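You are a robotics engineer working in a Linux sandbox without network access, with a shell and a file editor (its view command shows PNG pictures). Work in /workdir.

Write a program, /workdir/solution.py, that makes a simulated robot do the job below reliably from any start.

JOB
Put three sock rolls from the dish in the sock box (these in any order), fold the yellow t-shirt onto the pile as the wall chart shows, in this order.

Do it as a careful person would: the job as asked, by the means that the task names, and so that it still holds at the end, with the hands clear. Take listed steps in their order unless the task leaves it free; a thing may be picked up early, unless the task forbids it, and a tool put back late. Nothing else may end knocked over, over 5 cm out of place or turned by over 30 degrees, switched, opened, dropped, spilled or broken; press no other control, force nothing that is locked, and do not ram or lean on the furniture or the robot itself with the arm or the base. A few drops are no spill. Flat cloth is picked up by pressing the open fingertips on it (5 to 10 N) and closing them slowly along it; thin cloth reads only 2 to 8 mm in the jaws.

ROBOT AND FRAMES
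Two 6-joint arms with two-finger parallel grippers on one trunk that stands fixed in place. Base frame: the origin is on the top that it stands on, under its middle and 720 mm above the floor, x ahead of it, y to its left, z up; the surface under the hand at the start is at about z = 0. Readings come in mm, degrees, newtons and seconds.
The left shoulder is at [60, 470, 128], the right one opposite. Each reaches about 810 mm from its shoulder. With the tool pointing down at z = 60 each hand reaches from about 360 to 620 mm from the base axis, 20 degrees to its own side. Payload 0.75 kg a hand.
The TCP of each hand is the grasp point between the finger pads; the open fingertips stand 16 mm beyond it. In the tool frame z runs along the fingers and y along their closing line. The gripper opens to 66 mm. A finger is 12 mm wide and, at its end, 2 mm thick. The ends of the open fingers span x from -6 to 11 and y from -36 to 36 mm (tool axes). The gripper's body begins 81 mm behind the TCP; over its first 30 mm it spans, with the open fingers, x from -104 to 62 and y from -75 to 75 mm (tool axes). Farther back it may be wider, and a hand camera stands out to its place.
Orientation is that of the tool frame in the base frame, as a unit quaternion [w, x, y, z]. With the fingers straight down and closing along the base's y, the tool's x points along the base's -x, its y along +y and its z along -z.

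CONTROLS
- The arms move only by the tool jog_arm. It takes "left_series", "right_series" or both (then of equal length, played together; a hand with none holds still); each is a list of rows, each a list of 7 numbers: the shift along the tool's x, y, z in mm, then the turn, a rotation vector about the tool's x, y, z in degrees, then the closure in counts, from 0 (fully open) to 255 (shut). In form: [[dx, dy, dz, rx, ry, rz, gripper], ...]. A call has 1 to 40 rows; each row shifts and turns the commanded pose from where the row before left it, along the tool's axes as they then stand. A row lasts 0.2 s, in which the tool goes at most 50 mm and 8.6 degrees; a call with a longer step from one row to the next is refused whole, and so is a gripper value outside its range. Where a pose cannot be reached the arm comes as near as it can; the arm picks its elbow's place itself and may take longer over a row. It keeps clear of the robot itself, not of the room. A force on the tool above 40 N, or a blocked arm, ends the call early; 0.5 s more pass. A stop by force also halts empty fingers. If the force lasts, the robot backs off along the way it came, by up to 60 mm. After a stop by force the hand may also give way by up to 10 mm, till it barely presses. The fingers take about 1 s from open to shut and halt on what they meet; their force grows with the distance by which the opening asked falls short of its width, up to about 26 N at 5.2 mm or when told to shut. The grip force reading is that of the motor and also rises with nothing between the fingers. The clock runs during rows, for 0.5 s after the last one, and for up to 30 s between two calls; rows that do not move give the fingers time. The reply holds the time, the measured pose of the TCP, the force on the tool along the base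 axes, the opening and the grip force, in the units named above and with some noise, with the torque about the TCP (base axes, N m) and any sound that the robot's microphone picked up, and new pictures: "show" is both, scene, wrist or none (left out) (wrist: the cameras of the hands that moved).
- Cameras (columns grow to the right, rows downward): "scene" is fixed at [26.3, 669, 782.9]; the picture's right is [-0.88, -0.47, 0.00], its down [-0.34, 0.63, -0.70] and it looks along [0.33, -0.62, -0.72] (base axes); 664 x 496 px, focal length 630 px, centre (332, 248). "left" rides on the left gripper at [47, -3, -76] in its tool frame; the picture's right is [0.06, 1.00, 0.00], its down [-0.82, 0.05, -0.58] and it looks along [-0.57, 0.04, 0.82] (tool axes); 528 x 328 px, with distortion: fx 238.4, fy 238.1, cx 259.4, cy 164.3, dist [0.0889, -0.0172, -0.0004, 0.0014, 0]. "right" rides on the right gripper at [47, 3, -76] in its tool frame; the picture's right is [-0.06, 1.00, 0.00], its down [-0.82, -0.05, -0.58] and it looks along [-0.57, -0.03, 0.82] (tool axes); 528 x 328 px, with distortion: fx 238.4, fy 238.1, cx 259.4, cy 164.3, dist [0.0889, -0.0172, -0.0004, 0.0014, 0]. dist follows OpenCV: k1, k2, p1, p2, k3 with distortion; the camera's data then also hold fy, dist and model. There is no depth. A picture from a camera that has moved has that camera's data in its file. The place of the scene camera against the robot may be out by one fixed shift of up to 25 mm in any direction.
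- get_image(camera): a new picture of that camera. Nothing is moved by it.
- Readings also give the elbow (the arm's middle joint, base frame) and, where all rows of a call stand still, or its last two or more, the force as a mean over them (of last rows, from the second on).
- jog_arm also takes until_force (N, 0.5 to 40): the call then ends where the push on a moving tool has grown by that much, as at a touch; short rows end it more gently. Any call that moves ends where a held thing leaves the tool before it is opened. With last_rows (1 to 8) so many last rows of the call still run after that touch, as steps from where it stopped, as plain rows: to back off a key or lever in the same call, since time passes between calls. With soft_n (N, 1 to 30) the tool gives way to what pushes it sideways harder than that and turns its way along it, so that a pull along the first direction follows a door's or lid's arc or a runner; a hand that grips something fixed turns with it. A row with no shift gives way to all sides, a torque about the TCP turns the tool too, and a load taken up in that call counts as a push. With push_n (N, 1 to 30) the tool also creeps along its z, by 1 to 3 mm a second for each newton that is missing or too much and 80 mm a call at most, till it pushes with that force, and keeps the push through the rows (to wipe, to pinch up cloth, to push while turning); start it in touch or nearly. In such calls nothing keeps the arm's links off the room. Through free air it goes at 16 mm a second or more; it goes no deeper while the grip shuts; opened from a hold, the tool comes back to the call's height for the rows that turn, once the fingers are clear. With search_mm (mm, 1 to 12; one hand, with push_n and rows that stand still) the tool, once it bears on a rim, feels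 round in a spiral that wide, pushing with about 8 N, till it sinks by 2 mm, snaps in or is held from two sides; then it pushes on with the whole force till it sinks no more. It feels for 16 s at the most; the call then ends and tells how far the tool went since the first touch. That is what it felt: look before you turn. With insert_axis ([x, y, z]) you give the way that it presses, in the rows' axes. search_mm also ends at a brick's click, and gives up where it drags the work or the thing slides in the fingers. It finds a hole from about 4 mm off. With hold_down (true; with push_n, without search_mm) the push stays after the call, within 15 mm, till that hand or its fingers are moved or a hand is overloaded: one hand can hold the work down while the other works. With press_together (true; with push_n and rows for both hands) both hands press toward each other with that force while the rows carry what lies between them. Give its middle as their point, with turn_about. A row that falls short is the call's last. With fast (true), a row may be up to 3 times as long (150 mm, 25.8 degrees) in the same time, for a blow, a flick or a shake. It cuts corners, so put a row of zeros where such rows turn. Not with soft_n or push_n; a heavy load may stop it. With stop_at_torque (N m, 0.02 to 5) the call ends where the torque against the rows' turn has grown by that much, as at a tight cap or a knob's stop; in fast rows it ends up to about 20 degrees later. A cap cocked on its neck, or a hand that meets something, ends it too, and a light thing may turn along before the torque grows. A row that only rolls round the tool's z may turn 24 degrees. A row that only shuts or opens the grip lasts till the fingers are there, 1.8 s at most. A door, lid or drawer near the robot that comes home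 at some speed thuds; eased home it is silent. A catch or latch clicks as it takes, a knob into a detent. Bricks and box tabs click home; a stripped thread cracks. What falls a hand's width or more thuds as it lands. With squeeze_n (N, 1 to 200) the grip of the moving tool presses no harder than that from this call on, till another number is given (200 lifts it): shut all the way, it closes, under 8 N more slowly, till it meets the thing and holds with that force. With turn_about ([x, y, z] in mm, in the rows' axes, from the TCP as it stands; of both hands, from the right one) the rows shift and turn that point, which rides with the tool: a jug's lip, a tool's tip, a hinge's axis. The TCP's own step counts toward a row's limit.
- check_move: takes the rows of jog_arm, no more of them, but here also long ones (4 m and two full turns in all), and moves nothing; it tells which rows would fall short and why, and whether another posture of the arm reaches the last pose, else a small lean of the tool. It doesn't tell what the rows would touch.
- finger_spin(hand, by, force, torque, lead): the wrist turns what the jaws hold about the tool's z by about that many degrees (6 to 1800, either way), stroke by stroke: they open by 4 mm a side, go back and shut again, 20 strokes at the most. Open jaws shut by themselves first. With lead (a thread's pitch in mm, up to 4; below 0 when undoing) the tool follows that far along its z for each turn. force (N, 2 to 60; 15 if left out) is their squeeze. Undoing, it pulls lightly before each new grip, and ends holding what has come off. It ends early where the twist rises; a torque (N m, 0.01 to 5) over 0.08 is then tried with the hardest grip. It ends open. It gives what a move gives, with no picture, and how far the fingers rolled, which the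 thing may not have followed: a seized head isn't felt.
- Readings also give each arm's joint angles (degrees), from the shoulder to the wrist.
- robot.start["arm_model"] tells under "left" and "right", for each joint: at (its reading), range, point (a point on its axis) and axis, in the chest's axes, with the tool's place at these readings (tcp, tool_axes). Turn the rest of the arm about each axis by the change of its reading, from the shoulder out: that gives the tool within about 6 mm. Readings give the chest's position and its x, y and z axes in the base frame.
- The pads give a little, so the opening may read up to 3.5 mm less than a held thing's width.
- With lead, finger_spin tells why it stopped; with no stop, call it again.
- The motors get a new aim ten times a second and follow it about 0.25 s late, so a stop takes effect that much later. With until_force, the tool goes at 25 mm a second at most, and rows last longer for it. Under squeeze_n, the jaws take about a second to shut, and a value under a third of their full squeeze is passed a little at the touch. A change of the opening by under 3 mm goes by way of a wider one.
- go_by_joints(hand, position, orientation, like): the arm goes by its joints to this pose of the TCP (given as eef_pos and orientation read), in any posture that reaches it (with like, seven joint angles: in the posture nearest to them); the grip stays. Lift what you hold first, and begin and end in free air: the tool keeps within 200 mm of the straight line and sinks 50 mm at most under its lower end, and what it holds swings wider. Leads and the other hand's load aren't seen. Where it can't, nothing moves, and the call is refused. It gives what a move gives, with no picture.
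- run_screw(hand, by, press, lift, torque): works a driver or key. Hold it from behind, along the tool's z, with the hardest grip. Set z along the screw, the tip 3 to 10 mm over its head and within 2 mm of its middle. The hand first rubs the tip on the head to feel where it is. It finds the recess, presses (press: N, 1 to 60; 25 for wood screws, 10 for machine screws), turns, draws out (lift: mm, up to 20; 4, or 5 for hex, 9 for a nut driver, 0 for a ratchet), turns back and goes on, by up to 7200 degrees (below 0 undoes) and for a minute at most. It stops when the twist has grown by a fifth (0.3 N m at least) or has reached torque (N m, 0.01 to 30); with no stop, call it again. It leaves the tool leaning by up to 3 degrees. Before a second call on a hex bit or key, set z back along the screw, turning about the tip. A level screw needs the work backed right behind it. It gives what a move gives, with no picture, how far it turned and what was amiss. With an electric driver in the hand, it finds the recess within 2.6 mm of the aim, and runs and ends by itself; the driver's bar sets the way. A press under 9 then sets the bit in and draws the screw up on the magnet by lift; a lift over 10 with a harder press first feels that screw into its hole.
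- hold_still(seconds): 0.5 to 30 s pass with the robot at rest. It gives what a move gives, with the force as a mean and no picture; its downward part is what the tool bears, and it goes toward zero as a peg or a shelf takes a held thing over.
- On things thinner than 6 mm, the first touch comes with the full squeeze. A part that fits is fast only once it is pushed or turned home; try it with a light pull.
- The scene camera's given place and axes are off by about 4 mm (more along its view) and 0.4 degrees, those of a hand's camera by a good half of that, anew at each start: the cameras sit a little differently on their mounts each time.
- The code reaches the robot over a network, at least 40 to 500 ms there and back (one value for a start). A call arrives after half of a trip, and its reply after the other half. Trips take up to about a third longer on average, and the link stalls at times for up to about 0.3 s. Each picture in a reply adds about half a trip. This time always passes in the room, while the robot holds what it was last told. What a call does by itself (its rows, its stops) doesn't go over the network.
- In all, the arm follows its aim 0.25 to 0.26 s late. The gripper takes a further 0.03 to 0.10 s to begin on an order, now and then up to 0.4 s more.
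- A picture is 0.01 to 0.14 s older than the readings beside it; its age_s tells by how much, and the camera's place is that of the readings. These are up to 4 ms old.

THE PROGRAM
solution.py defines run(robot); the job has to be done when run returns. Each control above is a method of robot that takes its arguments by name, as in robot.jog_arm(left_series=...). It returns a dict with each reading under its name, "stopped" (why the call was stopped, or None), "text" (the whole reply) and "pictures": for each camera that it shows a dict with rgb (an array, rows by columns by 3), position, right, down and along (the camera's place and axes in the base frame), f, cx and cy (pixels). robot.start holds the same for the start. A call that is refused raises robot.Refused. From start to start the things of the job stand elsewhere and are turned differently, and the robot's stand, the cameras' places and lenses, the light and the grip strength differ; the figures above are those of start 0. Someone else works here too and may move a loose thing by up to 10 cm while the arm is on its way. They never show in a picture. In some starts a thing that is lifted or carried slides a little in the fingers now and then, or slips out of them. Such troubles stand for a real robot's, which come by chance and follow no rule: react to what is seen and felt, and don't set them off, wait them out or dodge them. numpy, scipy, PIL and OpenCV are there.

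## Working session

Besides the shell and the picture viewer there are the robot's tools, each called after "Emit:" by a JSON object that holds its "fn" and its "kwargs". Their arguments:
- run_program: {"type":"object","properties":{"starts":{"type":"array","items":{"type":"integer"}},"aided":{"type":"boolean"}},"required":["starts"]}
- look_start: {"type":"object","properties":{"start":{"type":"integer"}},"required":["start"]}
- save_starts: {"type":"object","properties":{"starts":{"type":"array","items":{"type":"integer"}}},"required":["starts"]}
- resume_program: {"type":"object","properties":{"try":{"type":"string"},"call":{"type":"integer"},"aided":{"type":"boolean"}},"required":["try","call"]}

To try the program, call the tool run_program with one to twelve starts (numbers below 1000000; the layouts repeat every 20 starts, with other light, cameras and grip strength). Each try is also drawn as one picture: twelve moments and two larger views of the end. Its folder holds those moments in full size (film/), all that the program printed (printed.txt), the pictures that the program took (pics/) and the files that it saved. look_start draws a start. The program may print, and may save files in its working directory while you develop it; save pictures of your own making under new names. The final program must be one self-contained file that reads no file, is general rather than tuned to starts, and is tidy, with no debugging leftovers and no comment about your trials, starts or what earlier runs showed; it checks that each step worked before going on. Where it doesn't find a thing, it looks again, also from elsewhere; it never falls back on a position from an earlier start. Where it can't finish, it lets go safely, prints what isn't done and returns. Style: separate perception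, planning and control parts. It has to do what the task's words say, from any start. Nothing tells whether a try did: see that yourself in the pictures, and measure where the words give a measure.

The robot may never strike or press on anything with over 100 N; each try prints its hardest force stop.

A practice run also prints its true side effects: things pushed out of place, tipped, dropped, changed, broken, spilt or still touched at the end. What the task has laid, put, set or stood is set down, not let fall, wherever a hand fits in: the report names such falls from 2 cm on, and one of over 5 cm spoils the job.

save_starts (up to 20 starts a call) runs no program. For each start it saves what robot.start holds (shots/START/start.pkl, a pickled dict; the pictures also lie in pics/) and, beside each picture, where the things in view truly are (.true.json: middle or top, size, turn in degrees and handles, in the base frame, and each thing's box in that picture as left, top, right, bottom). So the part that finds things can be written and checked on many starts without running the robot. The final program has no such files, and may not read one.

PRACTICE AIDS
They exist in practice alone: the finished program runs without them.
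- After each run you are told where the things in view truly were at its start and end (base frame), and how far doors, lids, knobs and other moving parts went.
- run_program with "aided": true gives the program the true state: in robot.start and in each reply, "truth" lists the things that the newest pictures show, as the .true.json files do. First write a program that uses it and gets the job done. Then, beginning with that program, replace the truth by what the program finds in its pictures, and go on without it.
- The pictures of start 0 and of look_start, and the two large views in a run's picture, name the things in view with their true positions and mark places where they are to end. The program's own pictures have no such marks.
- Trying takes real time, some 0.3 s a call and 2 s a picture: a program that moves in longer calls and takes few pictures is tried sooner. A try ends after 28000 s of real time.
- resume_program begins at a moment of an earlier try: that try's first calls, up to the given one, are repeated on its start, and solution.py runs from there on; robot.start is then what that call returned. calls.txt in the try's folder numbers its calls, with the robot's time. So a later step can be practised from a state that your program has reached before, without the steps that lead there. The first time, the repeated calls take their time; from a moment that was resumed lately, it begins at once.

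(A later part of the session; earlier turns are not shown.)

```bash
cd /workdir && cat src/50_job.py dev/x1.py dev/proxy.py build.sh
```

```text
# ---------------------------------------------------------------------------
# The job
# ---------------------------------------------------------------------------

SOCKS_WANTED = 3
SOCK_GRIP_Z, SOCK_CARRY_Z, SOCK_SQUEEZE = 11.0, 100.0, 14.0


class StepFailed(Exception):
    """A step did not have its effect; the job looks again and carries on from what it sees."""


class SockJob:
    """Moves the sock rolls into the box with the left hand while the right one watches the box."""

    PLACES = [(370, 320), (300, 200), (470, 250), (450, 430), (260, 380)]

    def __init__(self, rig):
        self.rig, self.hand, self.watcher = rig, rig.left, rig.right
        self.box, self.socks = None, []

    def look(self):
        self.box, self.socks = None, []
        for place in self.PLACES:
            view, = self.rig.look_from({self.hand: top_pose(self.hand.arm, at_height(place), 540)})
            self.box = self.box or find_box(view)
            self.socks += [sock for sock in find_socks(view)
                           if all(length(sock.origin - known.origin) > 25 for known in self.socks)]
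            log("socks", [(s.origin[:2], round(s.yaw)) for s in self.socks], self.box and (self.box.frame.origin, self.box.frame.yaw, self.box[1:]))  #DEV
            if self.box and len(self.socks) >= SOCKS_WANTED:
                break

    def stored(self):
        return [sock for sock in self.socks if is_inside(self.box, sock.origin)]

    def run(self):
        for _ in range(12):
            self.look()
            if self.box is None:
                return False
            loose = [sock for sock in self.socks if sock not in self.stored()]
            if len(self.stored()) >= SOCKS_WANTED or not loose:
                break
            try:
                self.pick(min(loose, key=lambda sock: sock.origin[1]))
                self.put()
            except (StepFailed, Obstructed) as trouble:
                log("TROUBLE", trouble)  #DEV
                self.rig.let_go({self.hand: np.zeros(3)}, gap=max(50.0, self.hand.gap))
        return len(self.stored()) >= SOCKS_WANTED

    def above(self, point, yaw, z):
        arm = self.hand.arm
        return {self.hand: arm.pose(at_height(point, z), arm.easy_yaw(point, yaw))}

    def pick(self, sock):
        rig, hand, target = self.rig, self.hand, self.box.frame.point(0, 0, 30)
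        post = viewing_pose(self.watcher.arm, target, 600, self.watcher.arm.azimuth(target), 5)
        rig.motion([self.watcher]).swing({self.watcher: post}).run()
        rig.approach(self.above(sock.origin, sock.yaw, SOCK_CARRY_Z))
        for _ in range(3):
            expected = sock.origin
            sock = min(find_socks(rig.look(hand)), key=lambda s: length(s.origin - expected), default=None)
            if sock is None or is_inside(self.box, sock.origin):
                raise StepFailed("the sock roll is no longer there")
            log("sock", sock.origin, sock.yaw)  #DEV
            if length(sock.origin - expected) < 15:
                break
            rig.motion([hand]).line(self.above(sock.origin, sock.yaw, SOCK_CARRY_Z)).rest(1).run()
        motion = rig.motion([hand]).line(self.above(sock.origin, sock.yaw, 55), gap=58.0)
        motion.line(self.above(sock.origin, sock.yaw, SOCK_GRIP_Z), step=15).rest(1).run()
        rig.motion([hand]).rest(1, gap=0.0).rest(5).run(squeeze_n=SOCK_SQUEEZE)
        rig.motion([hand]).line(self.above(sock.origin, sock.yaw, SOCK_CARRY_Z), step=25).run()
        if hand.width < 12:
            raise StepFailed("no sock roll in the hand")

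    def put(self):
        rig, hand, stored = self.rig, self.hand, self.stored()
        box = find_box(rig.look(self.watcher))
        log("watch", box and (box.frame.origin, box.frame.yaw, box[1:]))  #DEV
        slot, yaw = free_slot(self.box, stored), self.box.frame.yaw + 90
        rig.motion([hand]).line(self.above(slot, yaw, SOCK_CARRY_Z), step=30).rest(1).run()
        box = find_box(rig.look(self.watcher)); rig.look(hand)
        log("watch", box and (box.frame.origin, box.frame.yaw, box[1:]))  #DEV
        rig.motion([hand]).line(self.above(slot, yaw, SOCK_GRIP_Z), step=18).rest(1).run()
        rig.let_go({hand: np.zeros(3)}, gap=min(WIDE, hand.width + 14))


class ShirtJob:
    """Spreads, folds and stacks the shirt."""

    def __init__(self, rig, box):
        self.rig, self.hands = rig, rig.hands
        self.pile = self.find_pile()
        self.middle = middle_line(box, self.pile)
        log("middle", self.middle)  #DEV
        self.cloth = None

    def find_pile(self):
        hand = self.rig.right
        for place in [(360, -440), (280, -400), (460, -450), (380, -320)]:
            view, = self.rig.look_from({hand: top_pose(hand.arm, at_height(place), 540)})
            pile = find_pile(view)
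            log("pile", pile and (pile.frame.origin, pile.frame.yaw, pile[1:]))  #DEV
            if pile:
                view, = self.rig.look_from({hand: top_pose(hand.arm, pile.frame.point(0, 0, 40), 400)})
                pile = find_pile(view) or pile
                log("pile", pile and (pile.frame.origin, pile.frame.yaw, pile[1:]))  #DEV
                return pile

    def look(self):
        self.cloth = find_cloth(self.rig.look_from(self.rig.postures(OVERVIEW)))
        snap("look")  #DEV
        if self.cloth is None:
            raise StepFailed("the shirt is not to be seen")

    def take(self, plan, hover=70.0):
        """Pinch the cloth where the plan says, which is asked again after a look from close by."""
        rig, pinches = self.rig, plan(self.cloth)
        rig.approach({hand: pinch_pose(hand.arm, pinch, hover) for hand, pinch in pinches.items()})
        empty = list(pinches)
        for attempt in range(3):
            for hand in empty:
                self.cloth = refine_cloth(self.cloth, rig.look(hand))
            for hand in empty:
                pinch = plan(self.cloth)[hand]
                log("pinch", hand.name, "moved", pinch.edge - pinches[hand].edge, pinch, np.array(attitude_of(pinch_pose(hand.arm, pinch, 0))))  #DEV
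                pinches[hand] = pinch._replace(depth=pinch.depth + 6 * attempt, gap=pinch.gap + 4 * attempt)
            rig.pinch({hand: pinch_pose(hand.arm, pinches[hand], 0) for hand in empty}, pinches[empty[0]].gap)
            [rig.look(hand) for hand in empty]  #DEV
            rig.motion(empty).line({hand: pinch_pose(hand.arm, pinches[hand], 12) for hand in empty}).run()
            empty = [hand for hand in empty if not hand.holds_cloth]
            if not empty:
                return pinches
            log("MISSED", [h.name for h in empty])  #DEV
            raised = {hand: pinch_pose(hand.arm, pinches[hand], hover) for hand in empty}
            rig.motion(empty).rest(2, gap=15.0).line(raised).rest(3, gap=WIDE).rest(1).run()
        raise StepFailed("the cloth could not be pinched")

    def hang_and_lay(self, way, span=None):
        """Lift the cloth with both hands, stretch it unless its span is known, and lay it out."""
        rig, hands, (left, right) = self.rig, self.hands, self.hands
        path = laying_path(way)
        x = float(np.clip((left.tip[0] + right.tip[0]) / 2, 280, 400))
        known, span = span is not None, span or length(left.tip - right.tip)
        motion = rig.motion(hands).line({h: h.arm.pose(at_height(h.aim.tip, 80), *h.attitude) for h in hands})
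        motion.line(pair_poses(hands, (x, self.middle, 300), span, 40))
        motion.line(pair_poses(hands, (x, self.middle, 490), span, 60)).run()
        while not known and span < 560:
            span += 35
            rig.motion(hands).line(pair_poses(hands, (x, self.middle, 490), span, 60)).rest().run()
            if span - length(left.tip - right.tip) > 14:
                known, span = True, length(left.tip - right.tip) - 10
        motion = rig.motion(hands)
        for x, z, pitch in path:
            motion.line(pair_poses(hands, (x, self.middle, z), span, pitch))
        motion.run()
        rig.let_go({hand: np.array([11.0 * way, 0, 0]) for hand in hands})

    def spread(self):
        way = None
        for _ in range(5):
            self.look()
            hems = find_hems(self.cloth)
            shirt = find_spread_shirt(self.cloth, hems)
            if shirt and self.is_face_down(shirt):
                return shirt
            if hems:
                hem = shirt or hems[0]
                pinches = self.take(lambda cloth: hem_pinches(self.hands, cloth, hem))
                way = np.sign(hem.along[0]) * (1 if shirt else -1)
                if not shirt and P["flip"]: way = 1  #DEV
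                self.hang_and_lay(way, length(np.subtract(*(pinch.edge for pinch in pinches.values()))) + 4)
            else:
                tips = max(combinations(self.cloth.corners(), 2), key=lambda pair: length(np.subtract(*pair)))
                self.take(lambda cloth: tip_pinches(self.hands, cloth, tips), hover=130.0)
                self.hang_and_lay(1)
        raise StepFailed("the shirt would not spread")

    def is_face_down(self, shirt):
        hand = self.rig.right
        target = shirt.point(SHIRT_LENGTH - 45)
        self.rig.look_from({hand: viewing_pose(hand.arm, target, 250, hand.arm.azimuth(target) - 110, -25)})
        return True
P={}
def edge_arc(job,plan,fold,ztop=14):
    rig=job.rig; (hand,pinch),=job.take(plan).items()
    start=hand.aim.tip; end=at_height(start-pinch.outward*2*(fold-pinch.depth),ztop); yaw=hand.attitude[0]
    m=rig.motion([hand])
    for p in arc(start,end,.75,6): m.line({hand:hand.arm.pose(p,yaw)},step=25)
    m.run(); snap('folded')
    rig.let_go({hand:-11*pinch.outward},sweep=P['sweep'])
    rig.motion([hand]).line({hand:hand.arm.pose(np.array([np.clip(end[0],250,450),job.middle+hand.side*240,170]),yaw)}).run(); snap('released')
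def sleeves(job,S):
    rig=job.rig; H=job.hands; k=P['S']; out={h:side_of(S,h) for h in H}
    def at(v,u,z,pitch=28): return {h:h.arm.pose(S.point(v,0,z)+u*out[h],heading(-out[h]),pitch) for h in H}
    pull=max(10,S.point(428)[0]-112) if S.along[0]<0 else 10
    if k==1:
        job.take(lambda c:{h:Pinch(S.point(320)+138*out[h],S.along,16,32,28) for h in H})
        rig.motion(H).line(at(315,125,60)).line(at(315,62,35),step=20).run(); snap('in')
        rig.motion(H).line(at(320,70,14)).line(at(320,138,12),step=15).line(at(320+pull,138,12)).run(); snap('out')
        rig.let_go({h:5*S.along for h in H},sweep=0,gap=32)
    if k in(2,4):
        u=132 if k==2 else 158
        p=job.take(lambda c:{h:Pinch(c.exit(S.point(300)+u*out[h],S.along),S.along,*P['hem'],28) for h in H})
        v=np.mean([S.local(h.aim.tip)[0] for h in H])
        rig.motion(H).line(at(v-20,u,90)).line(at(v-80,u+3,190)).rest(2).run(); snap('up')
        w=75 if k==2 else u+3
        rig.motion(H).line(at(v-45,(u+w)/2,115),step=25).line(at(v-12,w,45),step=25).line(at(v,w,14),step=25).run(); snap('in')
        rig.motion(H).line(at(v,u+2,12),step=15).line(at(v+pull,u+2,12)).run()
        rig.let_go({h:11*S.along for h in H})
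    if k==3:
        job.take(lambda c:{h:Pinch(c.exit(S.point(315),out[h]),out[h],26,36,0) for h in H})
        rig.motion(H).line({h:h.arm.pose(h.aim.tip+UP*60+S.along*pull+out[h]*3,*h.attitude) for h in H}).rest(2).run(); snap('up')
        rig.let_go({h:11*out[h] for h in H},sweep=2)
    job.look(); return find_spread_shirt(job.cloth,[S]+find_hems(job.cloth)) or job.cloth.fit(S,outline_points(HEM_END,FLANK))[0]
def sides(job,S):
    f=86; c0=job.cloth
    for h in job.hands:
        o=side_of(S,h); tip=c0.extreme(unit(o+.25*S.along),S.point(320)+200*o,110); u=(tip-S.origin)@o; log('sleeve',u,S.local(tip)[0])
        edge_arc(job,lambda c:{h:Pinch(c.extreme(unit(o+.25*S.along),tip,60)-6*S.along,o,*P['edge'],0)},u-f,20)
        edge_arc(job,lambda c:{h:Pinch(c.exit(hem_corner(c,S,o)+18*S.along-30*o,o),o,*P['edge'],0)},156-f,14)
    job.look()
def hem_up(job,S):
    rig=job.rig; H=job.hands
    F,g=job.cloth.fit(S,outline_points([(0,0),(0,92),(400,92)],[(415,0),(428,55)])); a,c=F.local(job.cloth.outline)
    log('strip',F.origin,F.yaw,g.mean(),'len',a.min(),a.max(),[(v,c[abs(a-v)<6].min().round(),c[abs(a-v)<6].max().round()) for v in(15,100,200,300,385)])
    out={h:side_of(F,h) for h in H}
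    p=job.take(lambda c:{h:Pinch(c.exit(F.point(40)+58*out[h],-F.along),-F.along,*P['hem'],30) for h in H})
    A={h:arc(h.aim.tip,at_height(h.aim.tip+F.along*(400-2*p[h].depth),P['zrel']),.72,10) for h in H}
    m=rig.motion(H)
    for i in range(10): m.line({h:h.arm.pose(A[h][i],heading(-out[h]),30) for h in H},step=35)
    m.run(); snap('hem'); rig.let_go({h:11*F.along for h in H},sweep=3); job.look(); return F
def carry(job,F):
    rig=job.rig; h=rig.right; pile=job.pile.frame
    F,g=job.cloth.fit(F,outline_points([(203,0),(203,92),(400,92)],[(415,0),(428,55)])); a,c=F.local(job.cloth.outline); log('packet',a.min(),a.max(),c.min(),c.max())
    rig.look_from({h:top_pose(h.arm,F.point(315,0,20),380)})
    p=job.take(lambda c:{h:Pinch(F.point(417),F.along,*P['collar'],0)},hover=90)[h]
    yaw=h.attitude[0]; s=h.aim.tip; L=a.max()-a.min()-11-p.depth
    m=rig.motion([h])
    for t in np.radians([20,40,60,80]): m.line({h:h.arm.pose(s-F.along*L*(1-np.cos(t))+UP*L*np.sin(t),yaw)},step=30)
    m.line({h:h.arm.pose(s-F.along*L*.9+UP*(L+85),yaw)},step=30).run(); snap('hang')
    yaw2=yaw+pile.yaw+180-F.yaw; e=job.pile.length/2-8-p.depth; s0=e-L-22
    m=rig.motion([h]).swing({h:h.arm.pose(pile.point(s0,0,L+95),yaw2)}).rest(3).run(); snap('over')
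    m=rig.motion([h]).line({h:h.arm.pose(pile.point(s0,0,L+50),yaw2)})
    for t in np.radians([15,30,45]): m.line({h:h.arm.pose(pile.point(s0+(L+22)*np.sin(t),0,60+(L-10)*np.cos(t)),yaw2)},step=25)
    m.run(); snap('mid'); m=rig.motion([h])
    for t in np.radians([60,75,90]): m.line({h:h.arm.pose(pile.point(s0+(L+22)*np.sin(t),0,60+(L-10)*np.cos(t)),yaw2)},step=25)
    m.run(); snap('down'); rig.let_go({h:13*pile.along},sweep=3,gap=28)
    v,=rig.look_from({h:top_pose(h.arm,pile.point(0,0,40),400)}); snap('end')
    b=find_block(v,'yellow',46,60); log('RESULT',b and (np.array(pile.local(b.frame.origin)),wrap(b.frame.yaw-pile.yaw,180),b[1:]))
    rig.look_from({rig.left:viewing_pose(rig.left.arm,pile.point(0,0,50),400,-80,28)})
def run(robot):
    k=START%20
    P.update(S=1+k%4,edge=[(26,36),(30,26),(24,20)][k%3],hem=[(26,36),(30,26),(24,20)][k%3],sweep=2,zrel=40,collar=[(42,54),(42,38)][k//6%2])
    rig=Rig(robot); views=[]
    for q in SURVEY+[OVERVIEW]: views+=rig.look_from(rig.postures(q))
    arms=[h.arm for h in rig.hands]; log('calib',calibrate(views,arms),*[np.r_[a.offsets,a.camera_error] for a in arms])
    for a in arms: learn_table_tint(views,a); log(a.table_tint*100)
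    P['flip']=robot.truth['small yellow t-shirt']['centre'][1]>-60
    socks=SockJob(rig); log('SOCKS',socks.run()); snap('socks')
    job=ShirtJob(rig,socks.box); S=job.spread(); S=sleeves(job,S); sides(job,S); F=hem_up(job,S); carry(job,F)
# ===== dev logging =====
import os, sys, time, pickle, traceback
np.set_printoptions(precision=1, suppress=True, linewidth=220)
cv2.setNumThreads(1)
START = int(re.findall(r'start(\d+)', os.getcwd())[-1]) if 'start' in os.getcwd() else -1
def log(*a):
    if START < 0: return print(*a)
    with open('log.txt', 'a') as f: print(*a, file=f)
class Proxy:
    me = None
    def __init__(s, robot):
        s.r, s.n, s.t0, s.truth, s.rig = robot, 0, time.time(), {}, None
        s.Refused = robot.Refused; s.start = robot.start; Proxy.me = s
        if 'left_width' not in s.start: s.start = robot.hold_still(seconds=0.5); s.n = 1
        s.last = s.start; s.rec('start', s.start)
    def tag(s):
        f = sys._getframe(2); names = []
        while f and len(names) < 2:
            n = f.f_code.co_name
            if n not in ('jog', 'run', 'look_from') and n[0] not in '<_' and not (n == 'look' and 'hand' in f.f_locals): names.append(n)
            f = f.f_back
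        return '.'.join(names[::-1])
    def rec(s, tag, r, rows=0):
        d = {k: v for k, v in {**{k: v for k, v in s.last.items() if k not in ('pictures', 'truth')}, **r}.items() if k != 'arm_model'}; d['tag'] = tag; d['n'] = s.n
        d['pictures'] = {c: dict(p, rgb=cv2.imencode('.png' if c != 'scene' else '.jpg', p['rgb'])[1]) for c, p in (r.get('pictures') or {}).items()}
        if s.rig: d['offsets'] = {h.name: h.arm.offsets.copy() for h in s.rig.hands}; d['aim'] = {h.name: (h.joints.copy(), h.sense.copy(), h.gap) for h in s.rig.hands}
        for t in r.get('truth') or []: s.truth[t['name']] = t
        with open('log.pkl', 'ab') as f: pickle.dump(d, f)
        out = []
        if 'left_width' in r:
            s.last = r
            for h in (s.rig.hands if s.rig else []):
                h.reading = r; out.append(f"| {h.name[0]} {h.tip.round().astype(int)} e{(h.tip - h.aim.tip).round().astype(int)} F{h.force.round().astype(int)} w{h.width}")
        log(s.n, tag, f"r{rows} t{r.get('time_s')} real{time.time() - s.t0:.0f}" if out else '', (r.get('stopped') or '')[:70], *out); s.n += 1
    def jog_arm(s, **k):
        r = s.r.jog_arm(**k); s.rec(s.tag(), r, len(k.get('left_series') or k['right_series'])); return r
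    def get_image(s, **k):
        r = s.r.get_image(**k); s.rec(s.tag() + ' img', r); return r
    def hold_still(s, **k):
        r = s.r.hold_still(**k); s.rec(s.tag(), r); return r
def snap(tag, cam='scene'):
    s = Proxy.me; r = s.r.get_image(camera=cam); s.rec('snap ' + tag, r)
    S = s.truth.get('small yellow t-shirt')
    if S and any(t['name'] == S['name'] for t in r.get('truth') or []): log('    truth', np.array(S['own_corners'] + [S['neck']]).astype(int).tolist(), 'top', S['top_z'], 'c', S['centre'])
_init = Rig.__init__
def _rig_init(self, robot): _init(self, robot); robot.rig = self
Rig.__init__ = _rig_init
_run = run
def run(robot):
    try: _run(Proxy(robot))
    except Exception: log(traceback.format_exc()); print(traceback.format_exc()[-400:])
#!/bin/bash
# build.sh [dev files...]  (no args: final)
cd /workdir
python3 - "$@" <<'P'
import sys,glob,re
parts=[open(f).read().strip('\n') for f in sorted(glob.glob('src/*.py'))]
if len(sys.argv)>1: parts+=[open(f).read().strip('\n') for f in sys.argv[1:] if f!='dev']+[open('dev/proxy.py').read()]
t='\n\n\n'.join(parts).rstrip('\n')+'\n'
if len(sys.argv)==1: t=''.join(l for l in t.splitlines(True) if not l.rstrip().endswith('#DEV'))
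open('solution.py','w').write(t); compile(t,'solution.py','exec'); print('built',t.count('\n'),'lines')
P
```

```bash
cd /workdir && ./build.sh dev/x1.py && cat dev/show.py dev/util.py
```

```text
built 1141 lines
"""show.py runs cols scale cam:tagregex[:slice] ... ; top/topl/topr rectified table; pile(l/r) rectified pile; crop/cropp scene crops"""
import sys,re; sys.path.insert(0,'/workdir/dev')
from util import *; from mont import mont
ims=[];lab=[]
for d in runs(sys.argv[1]):
  L=load(d); out=[]
  for a in sys.argv[4:]:
    c,t,*sl=a.split(':',2); k={'top':'scene','topl':'left','topr':'right','crop':'scene','cropp':'scene','pile':'right','zoomp':'scene'}.get(c,c)
    R=[r for r in L if re.search(t,f"{r['n']} {r['tag']}") and k in r['pictures']]
    if sl: R=eval(f'R[{sl[0]}]')
    for r in R:
        p=fixed(r,k)
        pile=np.array([t for t in truth0(d) if 'pink' in t['name']][0]['centre'])
        if c.startswith('top'): im=top(p,50,680,-330,250,1.5)
        elif c=='pile': im=top(p,pile[0]-175,pile[0]+175,pile[1]-165,pile[1]+165,1,45)
        elif c in('crop','cropp','zoomp'):
            C=[330,-50,60] if c=='crop' else pile+[0,50,70] if c=='cropp' else pile+[0,0,15]; u,v=project(p,C); s=p['f']/np.linalg.norm(p['position']-C)*{'crop':620,'cropp':560,'zoomp':340}[c]/528
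            im=cv2.warpAffine(p['rgb'][...,::-1],np.array([[s,0,u-264*s],[0,s,v-190*s]]),(528,380),flags=cv2.INTER_CUBIC|cv2.WARP_INVERSE_MAP)
        else: im=p['rgb'][...,::-1].copy()
        out.append((r['n'],len(out),im,f"{name(d)[3:]} {r['n']} {r['tag'].replace('snap ','')[-22:]}"))
  for o in sorted(out,key=lambda o:o[:2]): ims.append(o[2]); lab.append(o[3])
print(len(ims)); mont(ims,'/workdir/tmp/m.png',int(sys.argv[2]),float(sys.argv[3]),lab)
import pickle,numpy as np,cv2,glob,re,json,sys
sys.path.insert(0,'/workdir')
from scipy.spatial.transform import Rotation as Rot
np.set_printoptions(precision=1,suppress=True,linewidth=220)
class Pic(dict):
    def __getitem__(s,k):
        v=dict.__getitem__(s,k)
        return cv2.imdecode(v,1) if k=='rgb' and v.ndim<3 else v
def load(d):
    L=[]
    with open(d+'/log.pkl','rb') as f:
        while True:
            try: L.append(pickle.load(f))
            except Exception: break
    for r in L: r['pictures']={c:Pic(p) for c,p in (r.get('pictures') or {}).items()}
    return L
def runs(pats): return [g for pat in pats.split(',') for g in sorted(glob.glob('/workdir/runs/'+pat))]
def name(d): return d.split('/')[-1].replace('_start','s')
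def truth0(d):
    s=int(d.split('start')[-1])%20; T={}
    for f in glob.glob(f'/workdir/shots/{s}/pics/*.true.json'):
        for t in json.load(open(f))['things']: T[(t['name'],str(t.get('centre')))]=t
    return list(T.values())
def q2R(q): return Rot.from_quat([q[1],q[2],q[3],q[0]]).as_matrix()
def camR(p): return np.array([p['right'],p['down'],p['along']]).T
def D(p): return np.array(p.get('dist',np.zeros(5)),float)
def project(p,P):
    c=(np.asarray(P,float)-p['position'])@camR(p); z=np.maximum(c[...,2],1e-3); x=c[...,0]/z; y=c[...,1]/z
    k1,k2,p1,p2,k3=D(p); r2=np.minimum(x*x+y*y,3); g=1+k1*r2+k2*r2*r2
    xd=x*g+2*p1*x*y+p2*(r2+2*x*x); yd=y*g+p1*(r2+2*y*y)+2*p2*x*y
    uv=np.stack([xd*p['f']+p['cx'],yd*p.get('fy',p['f'])+p['cy']],-1); uv[(c[...,2]<1)|(r2>=3)]=-1e4
    return uv
def top(p,x0=-50,x1=750,y0=-650,y1=650,res=2,z=0):
    X,Y=np.meshgrid(np.arange(x1,x0,-res),np.arange(y1,y0,-res),indexing='ij')
    uv=project(p,np.stack([X,Y,X*0+z],-1)).astype(np.float32)
    return cv2.remap(p['rgb'][...,::-1],uv[...,0],uv[...,1],cv2.INTER_CUBIC)
def view(S,r,h,arm=None):
    hand=S.Hand(h,1 if h=='left' else -1,r)
    if arm is None: arm=hand.arm; arm.offsets=r.get('offsets',{}).get(h,np.zeros(6))
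    return S.View(r['pictures'][h],arm,hand.joints,hand.width)
def fixed(r,h):
    """picture with calibrated camera place"""
    from kin import fk,ik
    p=Pic(r['pictures'][h])
    if h=='scene' or 'offsets' not in r: return p
    q=ik(h,np.array(r[h+'_eef_pos']),q2R(r[h+'_orientation'])); P0,R0=fk(h,q); P1,R1=fk(h,q+r['offsets'][h]); M=R1@R0.T
    p['position']=P1+M@(p['position']-P0)
    for k in('right','down','along'): p[k]=M@p[k]
    return p
```

Emit:
{"fn": "run_program", "kwargs": {"starts": [40,41,42,43,44,45,46,47,48,49,50,51], "aided": true}}

```text
start 40: the program ran to its end; ended at 495 s after 251 calls; force stops 0; side effects: none; picture: runs/008_start40/film.png
truly, at the start (base frame, mm): sock roll middle [462.0, 398.0, 22.0], turned -106.0 degrees; sock box top [284.0, 294.0, 4.0], turned -88.0 degrees; sock roll middle [439.0, 255.0, 22.0], turned -92.0 degrees; sock roll middle [451.0, 327.0, 22.0], turned -99.0 degrees; small yellow t-shirt middle [288.0, -51.0, 32.0], its own corners (two of the hem, then the upper outer ends) [[209.0, -55.0, 1.0], [281.0, -47.0, 1.0], [337.0, -149.0, 1.0], [233.0, 26.0, 1.0]], the middle of its top edge [372.0, -73.0, 5.0], 21% lying open; folded pink t-shirt middle [382.0, -460.0, 31.0], turned -102.0 degrees; folded blue t-shirt middle [389.0, -473.0, 10.0], turned -105.0 degrees; sock box middle [284.0, 294.0, 28.0], turned -88.0 degrees; dish middle [451.0, 327.0, 8.0], turned -99.0 degrees
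truly, at the end (base frame, mm): sock roll middle [283.0, 241.0, 22.0], turned -88.0 degrees; sock box top [285.0, 298.0, 4.0], turned -88.0 degrees; sock roll middle [281.0, 294.0, 22.0], turned -88.0 degrees; sock roll middle [280.0, 350.0, 22.0], turned -88.0 degrees; small yellow t-shirt middle [331.0, -446.0, 65.0], its own corners (two of the hem, then the upper outer ends) [[447.0, -436.0, 57.0], [409.0, -512.0, 66.0], [350.0, -450.0, 62.0], [339.0, -433.0, 71.0]], the middle of its top edge [439.0, -472.0, 57.0], 25% lying open; folded pink t-shirt middle [382.0, -460.0, 31.0], turned -102.0 degrees; folded blue t-shirt middle [389.0, -473.0, 10.0], turned -105.0 degrees

start 41: the program ran to its end; ended at 177 s after 123 calls; force stops 1, the hardest at 40 N; side effects: small tee is still touched; picture: runs/008_start41/film.png
truly, at the start (base frame, mm): sock roll middle [456.0, 254.0, 22.0], turned -73.0 degrees; sock box top [271.0, 333.0, 4.0], turned -93.0 degrees; sock roll middle [432.0, 396.0, 22.0], turned -87.0 degrees; sock roll middle [444.0, 325.0, 22.0], turned -80.0 degrees; small yellow t-shirt middle [288.0, -51.0, 32.0], its own corners (two of the hem, then the upper outer ends) [[209.0, -55.0, 1.0], [281.0, -47.0, 1.0], [337.0, -149.0, 1.0], [233.0, 26.0, 1.0]], the middle of its top edge [372.0, -73.0, 5.0], 21% lying open; folded pink t-shirt middle [399.0, -445.0, 31.0], turned -72.0 degrees; folded blue t-shirt middle [412.0, -445.0, 10.0], turned -75.0 degrees; dish middle [444.0, 325.0, 8.0], turned -80.0 degrees; sock box middle [271.0, 333.0, 28.0], turned -93.0 degrees
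truly, at the end (base frame, mm): sock box top [232.0, 291.0, 4.0], turned -72.0 degrees; sock roll middle [236.0, 292.0, 22.0], turned -74.0 degrees; sock roll middle [229.0, 349.0, 22.0], turned -82.0 degrees; small yellow t-shirt middle [325.0, 221.0, 57.0], its own corners (two of the hem, then the upper outer ends) [[261.0, 212.0, 46.0], [202.0, 240.0, 6.0], [291.0, 204.0, 37.0], [545.0, 263.0, 105.0]], the middle of its top edge [314.0, 275.0, 53.0], 24% lying open; sock box middle [232.0, 291.0, 28.0], turned -72.0 degrees; dish middle [444.0, 325.0, 8.0], turned -80.0 degrees
y
    motion.line(pair_poses(hands, (x, self.middle, 490), span, 60)).run()
    ~~~~~~~~~~~~~~~~~~~~~~~~~~~~~~~~~~~~~~~~~~~~~~~~~~~~~~~~~~~~~~~~~~~^^
  File "solution.py", line 753, in run
    raise Obstructed(stop)
<run_path>.Obstructed: stopped in row 5 (right hand): the force on the tool passed its limit at 40 N (the readings are from after the stop); the commanded pose is now the measured one

start 42: the program ran to its end; ended at 189 s after 107 calls; force stops 0; side effects: small tee is still touched; picture: runs/008_start42/film.png
truly, at the start (base frame, mm): sock roll middle [430.0, 243.0, 22.0], turned -92.0 degrees; sock box top [285.0, 340.0, 4.0], turned -90.0 degrees; sock roll middle [442.0, 314.0, 22.0], turned -99.0 degrees; sock roll middle [454.0, 385.0, 22.0], turned -106.0 degrees; small yellow t-shirt middle [282.0, -69.0, 32.0], its own corners (two of the hem, then the upper outer ends) [[361.0, -65.0, 1.0], [289.0, -73.0, 1.0], [233.0, 29.0, 1.0], [337.0, -146.0, 1.0]], the middle of its top edge [198.0, -47.0, 5.0], 20% lying open; folded pink t-shirt middle [282.0, -434.0, 31.0], turned -93.0 degrees; sock box middle [285.0, 340.0, 28.0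], turned -90.0 degrees; folded blue t-shirt middle [287.0, -448.0, 10.0], turned -97.0 degrees; dish middle [442.0, 314.0, 8.0], turned -99.0 degrees
truly, at the end (base frame, mm): sock roll middle [284.0, 285.0, 22.0], turned -90.0 degrees; sock box top [285.0, 340.0, 4.0], turned -90.0 degrees; sock roll middle [283.0, 339.0, 22.0], turned -90.0 degrees; sock roll middle [279.0, 394.0, 22.0], turned -90.0 degrees; small yellow t-shirt middle [317.0, -551.0, 70.0], its own corners (two of the hem, then the upper outer ends) [[307.0, -550.0, 2.0], [417.0, -415.0, 20.0], [450.0, -544.0, 5.0], [195.0, -567.0, 123.0]], the middle of its top edge [371.0, -566.0, 78.0], 25% lying open; folded pink t-shirt middle [282.0, -434.0, 31.0], turned -93.0 degrees; folded blue t-shirt middle [287.0, -448.0, 10.0], turned -97.0 degrees
oach({hand: pinch_pose(hand.arm, pinch, hover) for hand, pinch in pinches.items()})
    ~~~~~~~~~~~~^^^^^^^^^^^^^^^^^^^^^^^^^^^^^^^^^^^^^^^^^^^^^^^^^^^^^^^^^^^^^^^^^^^^^^^^^^^^^^^
  File "solution.py", line 796, in approach
    motion.line(poses).rest(1).run()
    ~~~~~~~~~~~~~~~~~~~~~~~~~~~~~~^^
  File "solution.py", line 753, in run
    raise Obstructed(stop)
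<run_path>.Obstructed: out of reach

start 43: the program ran to its end; ended at 303 s after 193 calls; force stops 0; side effects: none; picture: runs/008_start43/film.png
truly, at the start (base frame, mm): sock roll middle [466.0, 246.0, 22.0], turned -82.0 degrees; sock box top [277.0, 336.0, 4.0], turned -96.0 degrees; sock roll middle [463.0, 390.0, 22.0], turned -96.0 degrees; sock roll middle [464.0, 318.0, 22.0], turned -89.0 degrees; small yellow t-shirt middle [288.0, -51.0, 32.0], its own corners (two of the hem, then the upper outer ends) [[209.0, -55.0, 1.0], [281.0, -47.0, 1.0], [337.0, -149.0, 1.0], [233.0, 26.0, 1.0]], the middle of its top edge [372.0, -73.0, 5.0], 21% lying open; folded pink t-shirt middle [420.0, -439.0, 31.0], turned -95.0 degrees; folded blue t-shirt middle [430.0, -453.0, 10.0], turned -98.0 degrees; sock box middle [277.0, 336.0, 28.0], turned -96.0 degrees; dish middle [464.0, 318.0, 8.0], turned -89.0 degrees
truly, at the end (base frame, mm): sock roll middle [266.0, 282.0, 22.0], turned -95.0 degrees; sock box top [277.0, 336.0, 4.0], turned -96.0 degrees; sock roll middle [272.0, 338.0, 22.0], turned -95.0 degrees; sock roll middle [280.0, 391.0, 22.0], turned -96.0 degrees; small yellow t-shirt middle [329.0, -29.0, 12.0], its own corners (two of the hem, then the upper outer ends) [[506.0, -14.0, 6.0], [528.0, -46.0, 9.0], [230.0, -53.0, 14.0], [198.0, -15.0, 8.0]], the middle of its top edge [178.0, -25.0, 3.0], 48% lying open
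0,200,300,385)])
                                                                  ~~~~~~~~~~~~~~~~~^^
    return umr_minimum(a, axis, None, out, keepdims, initial, where)
ValueError: zero-size array to reduction operation minimum which has no identity

start 44: the program ran to its end; ended at 170 s after 106 calls; force stops 0; side effects: small tee is still touched; picture: runs/008_start44/film.png
truly, at the start (base frame, mm): sock roll middle [455.0, 398.0, 22.0], turned -90.0 degrees; sock box top [272.0, 305.0, 4.0], turned -75.0 degrees; sock roll middle [464.0, 327.0, 22.0], turned -83.0 degrees; sock roll middle [473.0, 256.0, 22.0], turned -76.0 degrees; small yellow t-shirt middle [288.0, -51.0, 32.0], its own corners (two of the hem, then the upper outer ends) [[209.0, -55.0, 1.0], [281.0, -47.0, 1.0], [337.0, -149.0, 1.0], [233.0, 26.0, 1.0]], the middle of its top edge [372.0, -73.0, 5.0], 21% lying open; folded pink t-shirt middle [357.0, -435.0, 31.0], turned -104.0 degrees; folded blue t-shirt middle [365.0, -447.0, 10.0], turned -107.0 degrees; dish middle [464.0, 327.0, 8.0], turned -83.0 degrees; sock box middle [272.0, 305.0, 28.0], turned -75.0 degrees
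truly, at the end (base frame, mm): sock roll middle [286.0, 247.0, 22.0], turned -75.0 degrees; sock box top [272.0, 305.0, 4.0], turned -75.0 degrees; sock roll middle [269.0, 299.0, 22.0], turned -75.0 degrees; sock roll middle [256.0, 355.0, 22.0], turned -75.0 degrees; small yellow t-shirt middle [161.0, 210.0, 276.0], its own corners (two of the hem, then the upper outer ends) [[130.0, 272.0, 219.0], [112.0, 264.0, 64.0], [165.0, 166.0, 77.0], [184.0, 231.0, 483.0]], the middle of its top edge [232.0, 259.0, 274.0], 13% lying open
ob.spread(); S=sleeves(job,S); sides(job,S); F=hem_up(job,S); carry(job,F)
                                   ~~~~~~~~~~^^
  File "solution.py", line 1001, in spread
    self.hang_and_lay(1)
    ~~~~~~~~~~~~~~~~~^^^
  File "solution.py", line 981, in hang_and_lay
    motion.run()
    ~~~~~~~~~~^^
  File "solution.py", line 753, in run
    raise Obstructed(stop)
<run_path>.Obstructed: out of reach

start 45: the program ran to its end; ended at 321 s after 183 calls; force stops 0; side effects: small tee is still touched; picture: runs/008_start45/film.png
truly, at the start (base frame, mm): sock roll middle [448.0, 243.0, 22.0], turned -82.0 degrees; sock box top [274.0, 333.0, 4.0], turned -86.0 degrees; sock roll middle [447.0, 315.0, 22.0], turned -89.0 degrees; sock roll middle [446.0, 387.0, 22.0], turned -96.0 degrees; small yellow t-shirt middle [282.0, -69.0, 32.0], its own corners (two of the hem, then the upper outer ends) [[361.0, -65.0, 1.0], [289.0, -73.0, 1.0], [233.0, 29.0, 1.0], [337.0, -146.0, 1.0]], the middle of its top edge [198.0, -47.0, 5.0], 20% lying open; folded pink t-shirt middle [374.0, -440.0, 31.0], turned -91.0 degrees; folded blue t-shirt middle [384.0, -450.0, 10.0], turned -94.0 degrees; sock box middle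 [274.0, 333.0, 28.0], turned -86.0 degrees; dish middle [447.0, 315.0, 8.0], turned -89.0 degrees
truly, at the end (base frame, mm): sock roll middle [274.0, 280.0, 22.0], turned -86.0 degrees; sock box top [274.0, 333.0, 4.0], turned -86.0 degrees; sock roll middle [269.0, 334.0, 22.0], turned -86.0 degrees; sock roll middle [264.0, 389.0, 22.0], turned -86.0 degrees; small yellow t-shirt middle [292.0, -9.0, 6.0], its own corners (two of the hem, then the upper outer ends) [[122.0, 208.0, 2.0], [393.0, 174.0, 2.0], [528.0, -45.0, 11.0], [101.0, -137.0, 3.0]], the middle of its top edge [327.0, -182.0, 2.0], 84% lying open; dish middle [447.0, 315.0, 8.0], turned -89.0 degrees; sock box middle [274.0, 333.0, 28.0], turned -86.0 degrees
s.box); S=job.spread(); S=sleeves(job,S); sides(job,S); F=hem_up(job,S); carry(job,F)
                                   ~~~~~~~~~~^^
  File "solution.py", line 994, in spread
    pinches = self.take(lambda cloth: hem_pinches(self.hands, cloth, hem))
  File "solution.py", line 962, in take
    raise StepFailed("the cloth could not be pinched")
<run_path>.StepFailed: the cloth could not be pinched

start 46: the program ran to its end; ended at 437 s after 233 calls; force stops 0; side effects: none; picture: runs/008_start46/film.png
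truly, at the start (base frame, mm): sock roll middle [442.0, 262.0, 22.0], turned -93.0 degrees; sock box top [285.0, 340.0, 4.0], turned -90.0 degrees; sock roll middle [454.0, 333.0, 22.0], turned -100.0 degrees; sock roll middle [467.0, 404.0, 22.0], turned -107.0 degrees; small yellow t-shirt middle [288.0, -51.0, 32.0], its own corners (two of the hem, then the upper outer ends) [[209.0, -55.0, 1.0], [281.0, -47.0, 1.0], [337.0, -149.0, 1.0], [233.0, 26.0, 1.0]], the middle of its top edge [372.0, -73.0, 5.0], 21% lying open; folded pink t-shirt middle [431.0, -452.0, 31.0], turned -83.0 degrees; folded blue t-shirt middle [444.0, -454.0, 10.0], turned -85.0 degrees; sock box middle [285.0, 340.0, 28.0], turned -90.0 degrees; dish middle [454.0, 333.0, 8.0], turned -100.0 degrees
truly, at the end (base frame, mm): sock box top [289.0, 369.0, 4.0], turned -92.0 degrees; sock roll middle [286.0, 364.0, 22.0], turned -91.0 degrees; sock roll middle [287.0, 418.0, 22.0], turned -92.0 degrees; small yellow t-shirt middle [359.0, -369.0, 34.0], its own corners (two of the hem, then the upper outer ends) [[346.0, -488.0, 52.0], [369.0, -482.0, 54.0], [346.0, -327.0, 12.0], [309.0, -314.0, 9.0]], the middle of its top edge [334.0, -216.0, 2.0], 35% lying open; folded pink t-shirt middle [431.0, -452.0, 31.0], turned -83.0 degrees; folded blue t-shirt middle [444.0, -454.0, 10.0], turned -85.0 degrees

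start 47: the program ran to its end; ended at 284 s after 165 calls; force stops 0; side effects: none; picture: runs/008_start47/film.png
truly, at the start (base frame, mm): sock roll middle [454.0, 394.0, 22.0], turned -107.0 degrees; sock box top [270.0, 338.0, 4.0], turned -93.0 degrees; sock roll middle [430.0, 252.0, 22.0], turned -93.0 degrees; sock roll middle [442.0, 323.0, 22.0], turned -100.0 degrees; small yellow t-shirt middle [282.0, -69.0, 32.0], its own corners (two of the hem, then the upper outer ends) [[361.0, -65.0, 1.0], [289.0, -73.0, 1.0], [233.0, 29.0, 1.0], [337.0, -146.0, 1.0]], the middle of its top edge [198.0, -47.0, 5.0], 20% lying open; folded pink t-shirt middle [382.0, -448.0, 31.0], turned -102.0 degrees; folded blue t-shirt middle [390.0, -461.0, 10.0], turned -105.0 degrees; sock box middle [270.0, 338.0, 28.0], turned -93.0 degrees; dish middle [442.0, 323.0, 8.0], turned -100.0 degrees
truly, at the end (base frame, mm): sock roll middle [263.0, 278.0, 22.0], turned -92.0 degrees; sock box top [270.0, 338.0, 4.0], turned -93.0 degrees; sock roll middle [268.0, 337.0, 22.0], turned -93.0 degrees; sock roll middle [270.0, 390.0, 22.0], turned -93.0 degrees; small yellow t-shirt middle [318.0, -32.0, 5.0], its own corners (two of the hem, then the upper outer ends) [[118.0, -175.0, 2.0], [111.0, 124.0, 2.0], [421.0, 121.0, 5.0], [438.0, -141.0, 8.0]], the middle of its top edge [508.0, -50.0, 2.0], 85% lying open; sock box middle [270.0, 338.0, 28.0], turned -93.0 degrees; dish middle [441.0, 323.0, 8.0], turned -100.0 degrees; folded pink t-shirt middle [382.0, -448.0, 31.0], turned -102.0 degrees; folded blue t-shirt middle [390.0, -461.0, 10.0], turned -105.0 degrees

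    try: _run(Proxy(robot))
         ~~~~^^^^^^^^^^^^^^
  File "solution.py", line 1088, in run
    job=ShirtJob(rig,socks.box); S=job.spread(); S=sleeves(job,S); sides(job,S); F=hem_up(job,S); carry(job,F)
                                   ~~~~~~~~~~^^
  File "solution.py", line 1002, in spread
    raise StepFailed("the shirt would not spread")
<run_path>.StepFailed: the shirt would not spread

start 48: the program ran to its end; ended at 295 s after 172 calls; force stops 0; side effects: none; picture: runs/008_start48/film.png
truly, at the start (base frame, mm): sock roll middle [463.0, 388.0, 22.0], turned -100.0 degrees; sock box top [278.0, 325.0, 4.0], turned -92.0 degrees; sock roll middle [460.0, 317.0, 22.0], turned -93.0 degrees; sock roll middle [456.0, 245.0, 22.0], turned -86.0 degrees; small yellow t-shirt middle [282.0, -69.0, 32.0], its own corners (two of the hem, then the upper outer ends) [[361.0, -65.0, 1.0], [289.0, -73.0, 1.0], [233.0, 29.0, 1.0], [337.0, -146.0, 1.0]], the middle of its top edge [198.0, -47.0, 5.0], 20% lying open; folded pink t-shirt middle [397.0, -453.0, 31.0], turned -113.0 degrees; folded blue t-shirt middle [402.0, -460.0, 10.0], turned -116.0 degrees; sock box middle [278.0, 325.0, 28.0], turned -92.0 degrees; dish middle [460.0, 317.0, 8.0], turned -93.0 degrees
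truly, at the end (base frame, mm): sock roll middle [275.0, 276.0, 22.0], turned -91.0 degrees; sock box top [279.0, 333.0, 4.0], turned -92.0 degrees; sock roll middle [276.0, 331.0, 22.0], turned -92.0 degrees; sock roll middle [280.0, 387.0, 22.0], turned -92.0 degrees; small yellow t-shirt middle [392.0, 1.0, 9.0], its own corners (two of the hem, then the upper outer ends) [[563.0, -150.0, 13.0], [517.0, 61.0, 10.0], [318.0, 171.0, 8.0], [224.0, -88.0, 19.0]], the middle of its top edge [245.0, 39.0, 3.0], 70% lying open; dish middle [459.0, 317.0, 8.0], turned -93.0 degrees; folded pink t-shirt middle [397.0, -453.0, 31.0], turned -113.0 degrees; folded blue t-shirt middle [402.0, -460.0, 10.0], turned -116.0 degrees; sock box middle [279.0, 333.0, 28.0], turned -92.0 degrees

    try: _run(Proxy(robot))
         ~~~~^^^^^^^^^^^^^^
  File "solution.py", line 1088, in run
    job=ShirtJob(rig,socks.box); S=job.spread(); S=sleeves(job,S); sides(job,S); F=hem_up(job,S); carry(job,F)
                                   ~~~~~~~~~~^^
  File "solution.py", line 1002, in spread
    raise StepFailed("the shirt would not spread")
<run_path>.StepFailed: the shirt would not spread

start 49: the program ran to its end; ended at 396 s after 244 calls; force stops 0; side effects: none; picture: runs/008_start49/film.png
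truly, at the start (base frame, mm): sock roll middle [467.0, 389.0, 22.0], turned -105.0 degrees; sock box top [280.0, 319.0, 4.0], turned -86.0 degrees; sock roll middle [449.0, 247.0, 22.0], turned -91.0 degrees; sock roll middle [458.0, 318.0, 22.0], turned -98.0 degrees; small yellow t-shirt middle [288.0, -51.0, 32.0], its own corners (two of the hem, then the upper outer ends) [[209.0, -55.0, 1.0], [281.0, -47.0, 1.0], [337.0, -149.0, 1.0], [233.0, 26.0, 1.0]], the middle of its top edge [372.0, -73.0, 5.0], 21% lying open; folded pink t-shirt middle [383.0, -457.0, 31.0], turned -106.0 degrees; folded blue t-shirt middle [390.0, -468.0, 10.0], turned -108.0 degrees; sock box middle [280.0, 319.0, 28.0], turned -86.0 degrees; dish middle [458.0, 318.0, 8.0], turned -98.0 degrees
truly, at the end (base frame, mm): sock roll middle [281.0, 263.0, 22.0], turned -86.0 degrees; sock roll middle [279.0, 318.0, 22.0], turned -86.0 degrees; sock roll middle [275.0, 372.0, 22.0], turned -86.0 degrees; small yellow t-shirt middle [324.0, -343.0, 29.0], its own corners (two of the hem, then the upper outer ends) [[256.0, -347.0, 23.0], [466.0, -457.0, 43.0], [321.0, -297.0, 13.0], [326.0, -282.0, 5.0]], the middle of its top edge [248.0, -200.0, 2.0], 36% lying open; folded pink t-shirt middle [383.0, -457.0, 31.0], turned -106.0 degrees; folded blue t-shirt middle [390.0, -468.0, 10.0], turned -108.0 degrees

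start 50: the program ran to its end; ended at 469 s after 261 calls; force stops 0; side effects: none; picture: runs/008_start50/film.png
truly, at the start (base frame, mm): sock roll middle [444.0, 334.0, 22.0], turned -102.0 degrees; sock box top [285.0, 340.0, 4.0], turned -90.0 degrees; sock roll middle [430.0, 263.0, 22.0], turned -95.0 degrees; sock roll middle [459.0, 404.0, 22.0], turned -109.0 degrees; small yellow t-shirt middle [282.0, -69.0, 32.0], its own corners (two of the hem, then the upper outer ends) [[361.0, -65.0, 1.0], [289.0, -73.0, 1.0], [233.0, 29.0, 1.0], [337.0, -146.0, 1.0]], the middle of its top edge [198.0, -47.0, 5.0], 20% lying open; folded pink t-shirt middle [352.0, -449.0, 31.0], turned -71.0 degrees; folded blue t-shirt middle [365.0, -450.0, 10.0], turned -74.0 degrees; sock box middle [285.0, 340.0, 28.0], turned -90.0 degrees; dish middle [444.0, 334.0, 8.0], turned -102.0 degrees
truly, at the end (base frame, mm): sock roll middle [282.0, 285.0, 22.0], turned -90.0 degrees; sock roll middle [280.0, 394.0, 22.0], turned -90.0 degrees; small yellow t-shirt middle [354.0, -338.0, 34.0], its own corners (two of the hem, then the upper outer ends) [[348.0, -403.0, 70.0], [370.0, -378.0, 88.0], [390.0, -290.0, 12.0], [365.0, -291.0, 16.0]], the middle of its top edge [461.0, -223.0, 2.0], 36% lying open; folded pink t-shirt middle [352.0, -449.0, 31.0], turned -71.0 degrees; folded blue t-shirt middle [365.0, -450.0, 10.0], turned -74.0 degrees

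start 51: the program ran to its end; ended at 435 s after 262 calls; force stops 0; side effects: small tee is still touched; picture: runs/008_start51/film.png
truly, at the start (base frame, mm): sock roll middle [429.0, 328.0, 22.0], turned -93.0 degrees; sock box top [285.0, 333.0, 4.0], turned -88.0 degrees; sock roll middle [425.0, 257.0, 22.0], turned -86.0 degrees; sock roll middle [432.0, 400.0, 22.0], turned -100.0 degrees; small yellow t-shirt middle [288.0, -51.0, 32.0], its own corners (two of the hem, then the upper outer ends) [[209.0, -55.0, 1.0], [281.0, -47.0, 1.0], [337.0, -149.0, 1.0], [233.0, 26.0, 1.0]], the middle of its top edge [372.0, -73.0, 5.0], 21% lying open; folded pink t-shirt middle [301.0, -461.0, 31.0], turned -76.0 degrees; folded blue t-shirt middle [314.0, -460.0, 10.0], turned -79.0 degrees; sock box middle [285.0, 333.0, 28.0], turned -88.0 degrees; dish middle [429.0, 328.0, 8.0], turned -93.0 degrees
truly, at the end (base frame, mm): sock roll middle [286.0, 280.0, 22.0], turned -88.0 degrees; sock roll middle [284.0, 334.0, 22.0], turned -88.0 degrees; sock roll middle [283.0, 388.0, 22.0], turned -89.0 degrees; small yellow t-shirt middle [267.0, -428.0, 52.0], its own corners (two of the hem, then the upper outer ends) [[280.0, -246.0, 16.0], [343.0, -315.0, 9.0], [203.0, -522.0, 51.0], [175.0, -422.0, 47.0]], the middle of its top edge [360.0, -465.0, 62.0], 31% lying open; folded pink t-shirt middle [301.0, -461.0, 31.0], turned -76.0 degrees; folded blue t-shirt middle [314.0, -460.0, 10.0], turned -79.0 degrees
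```

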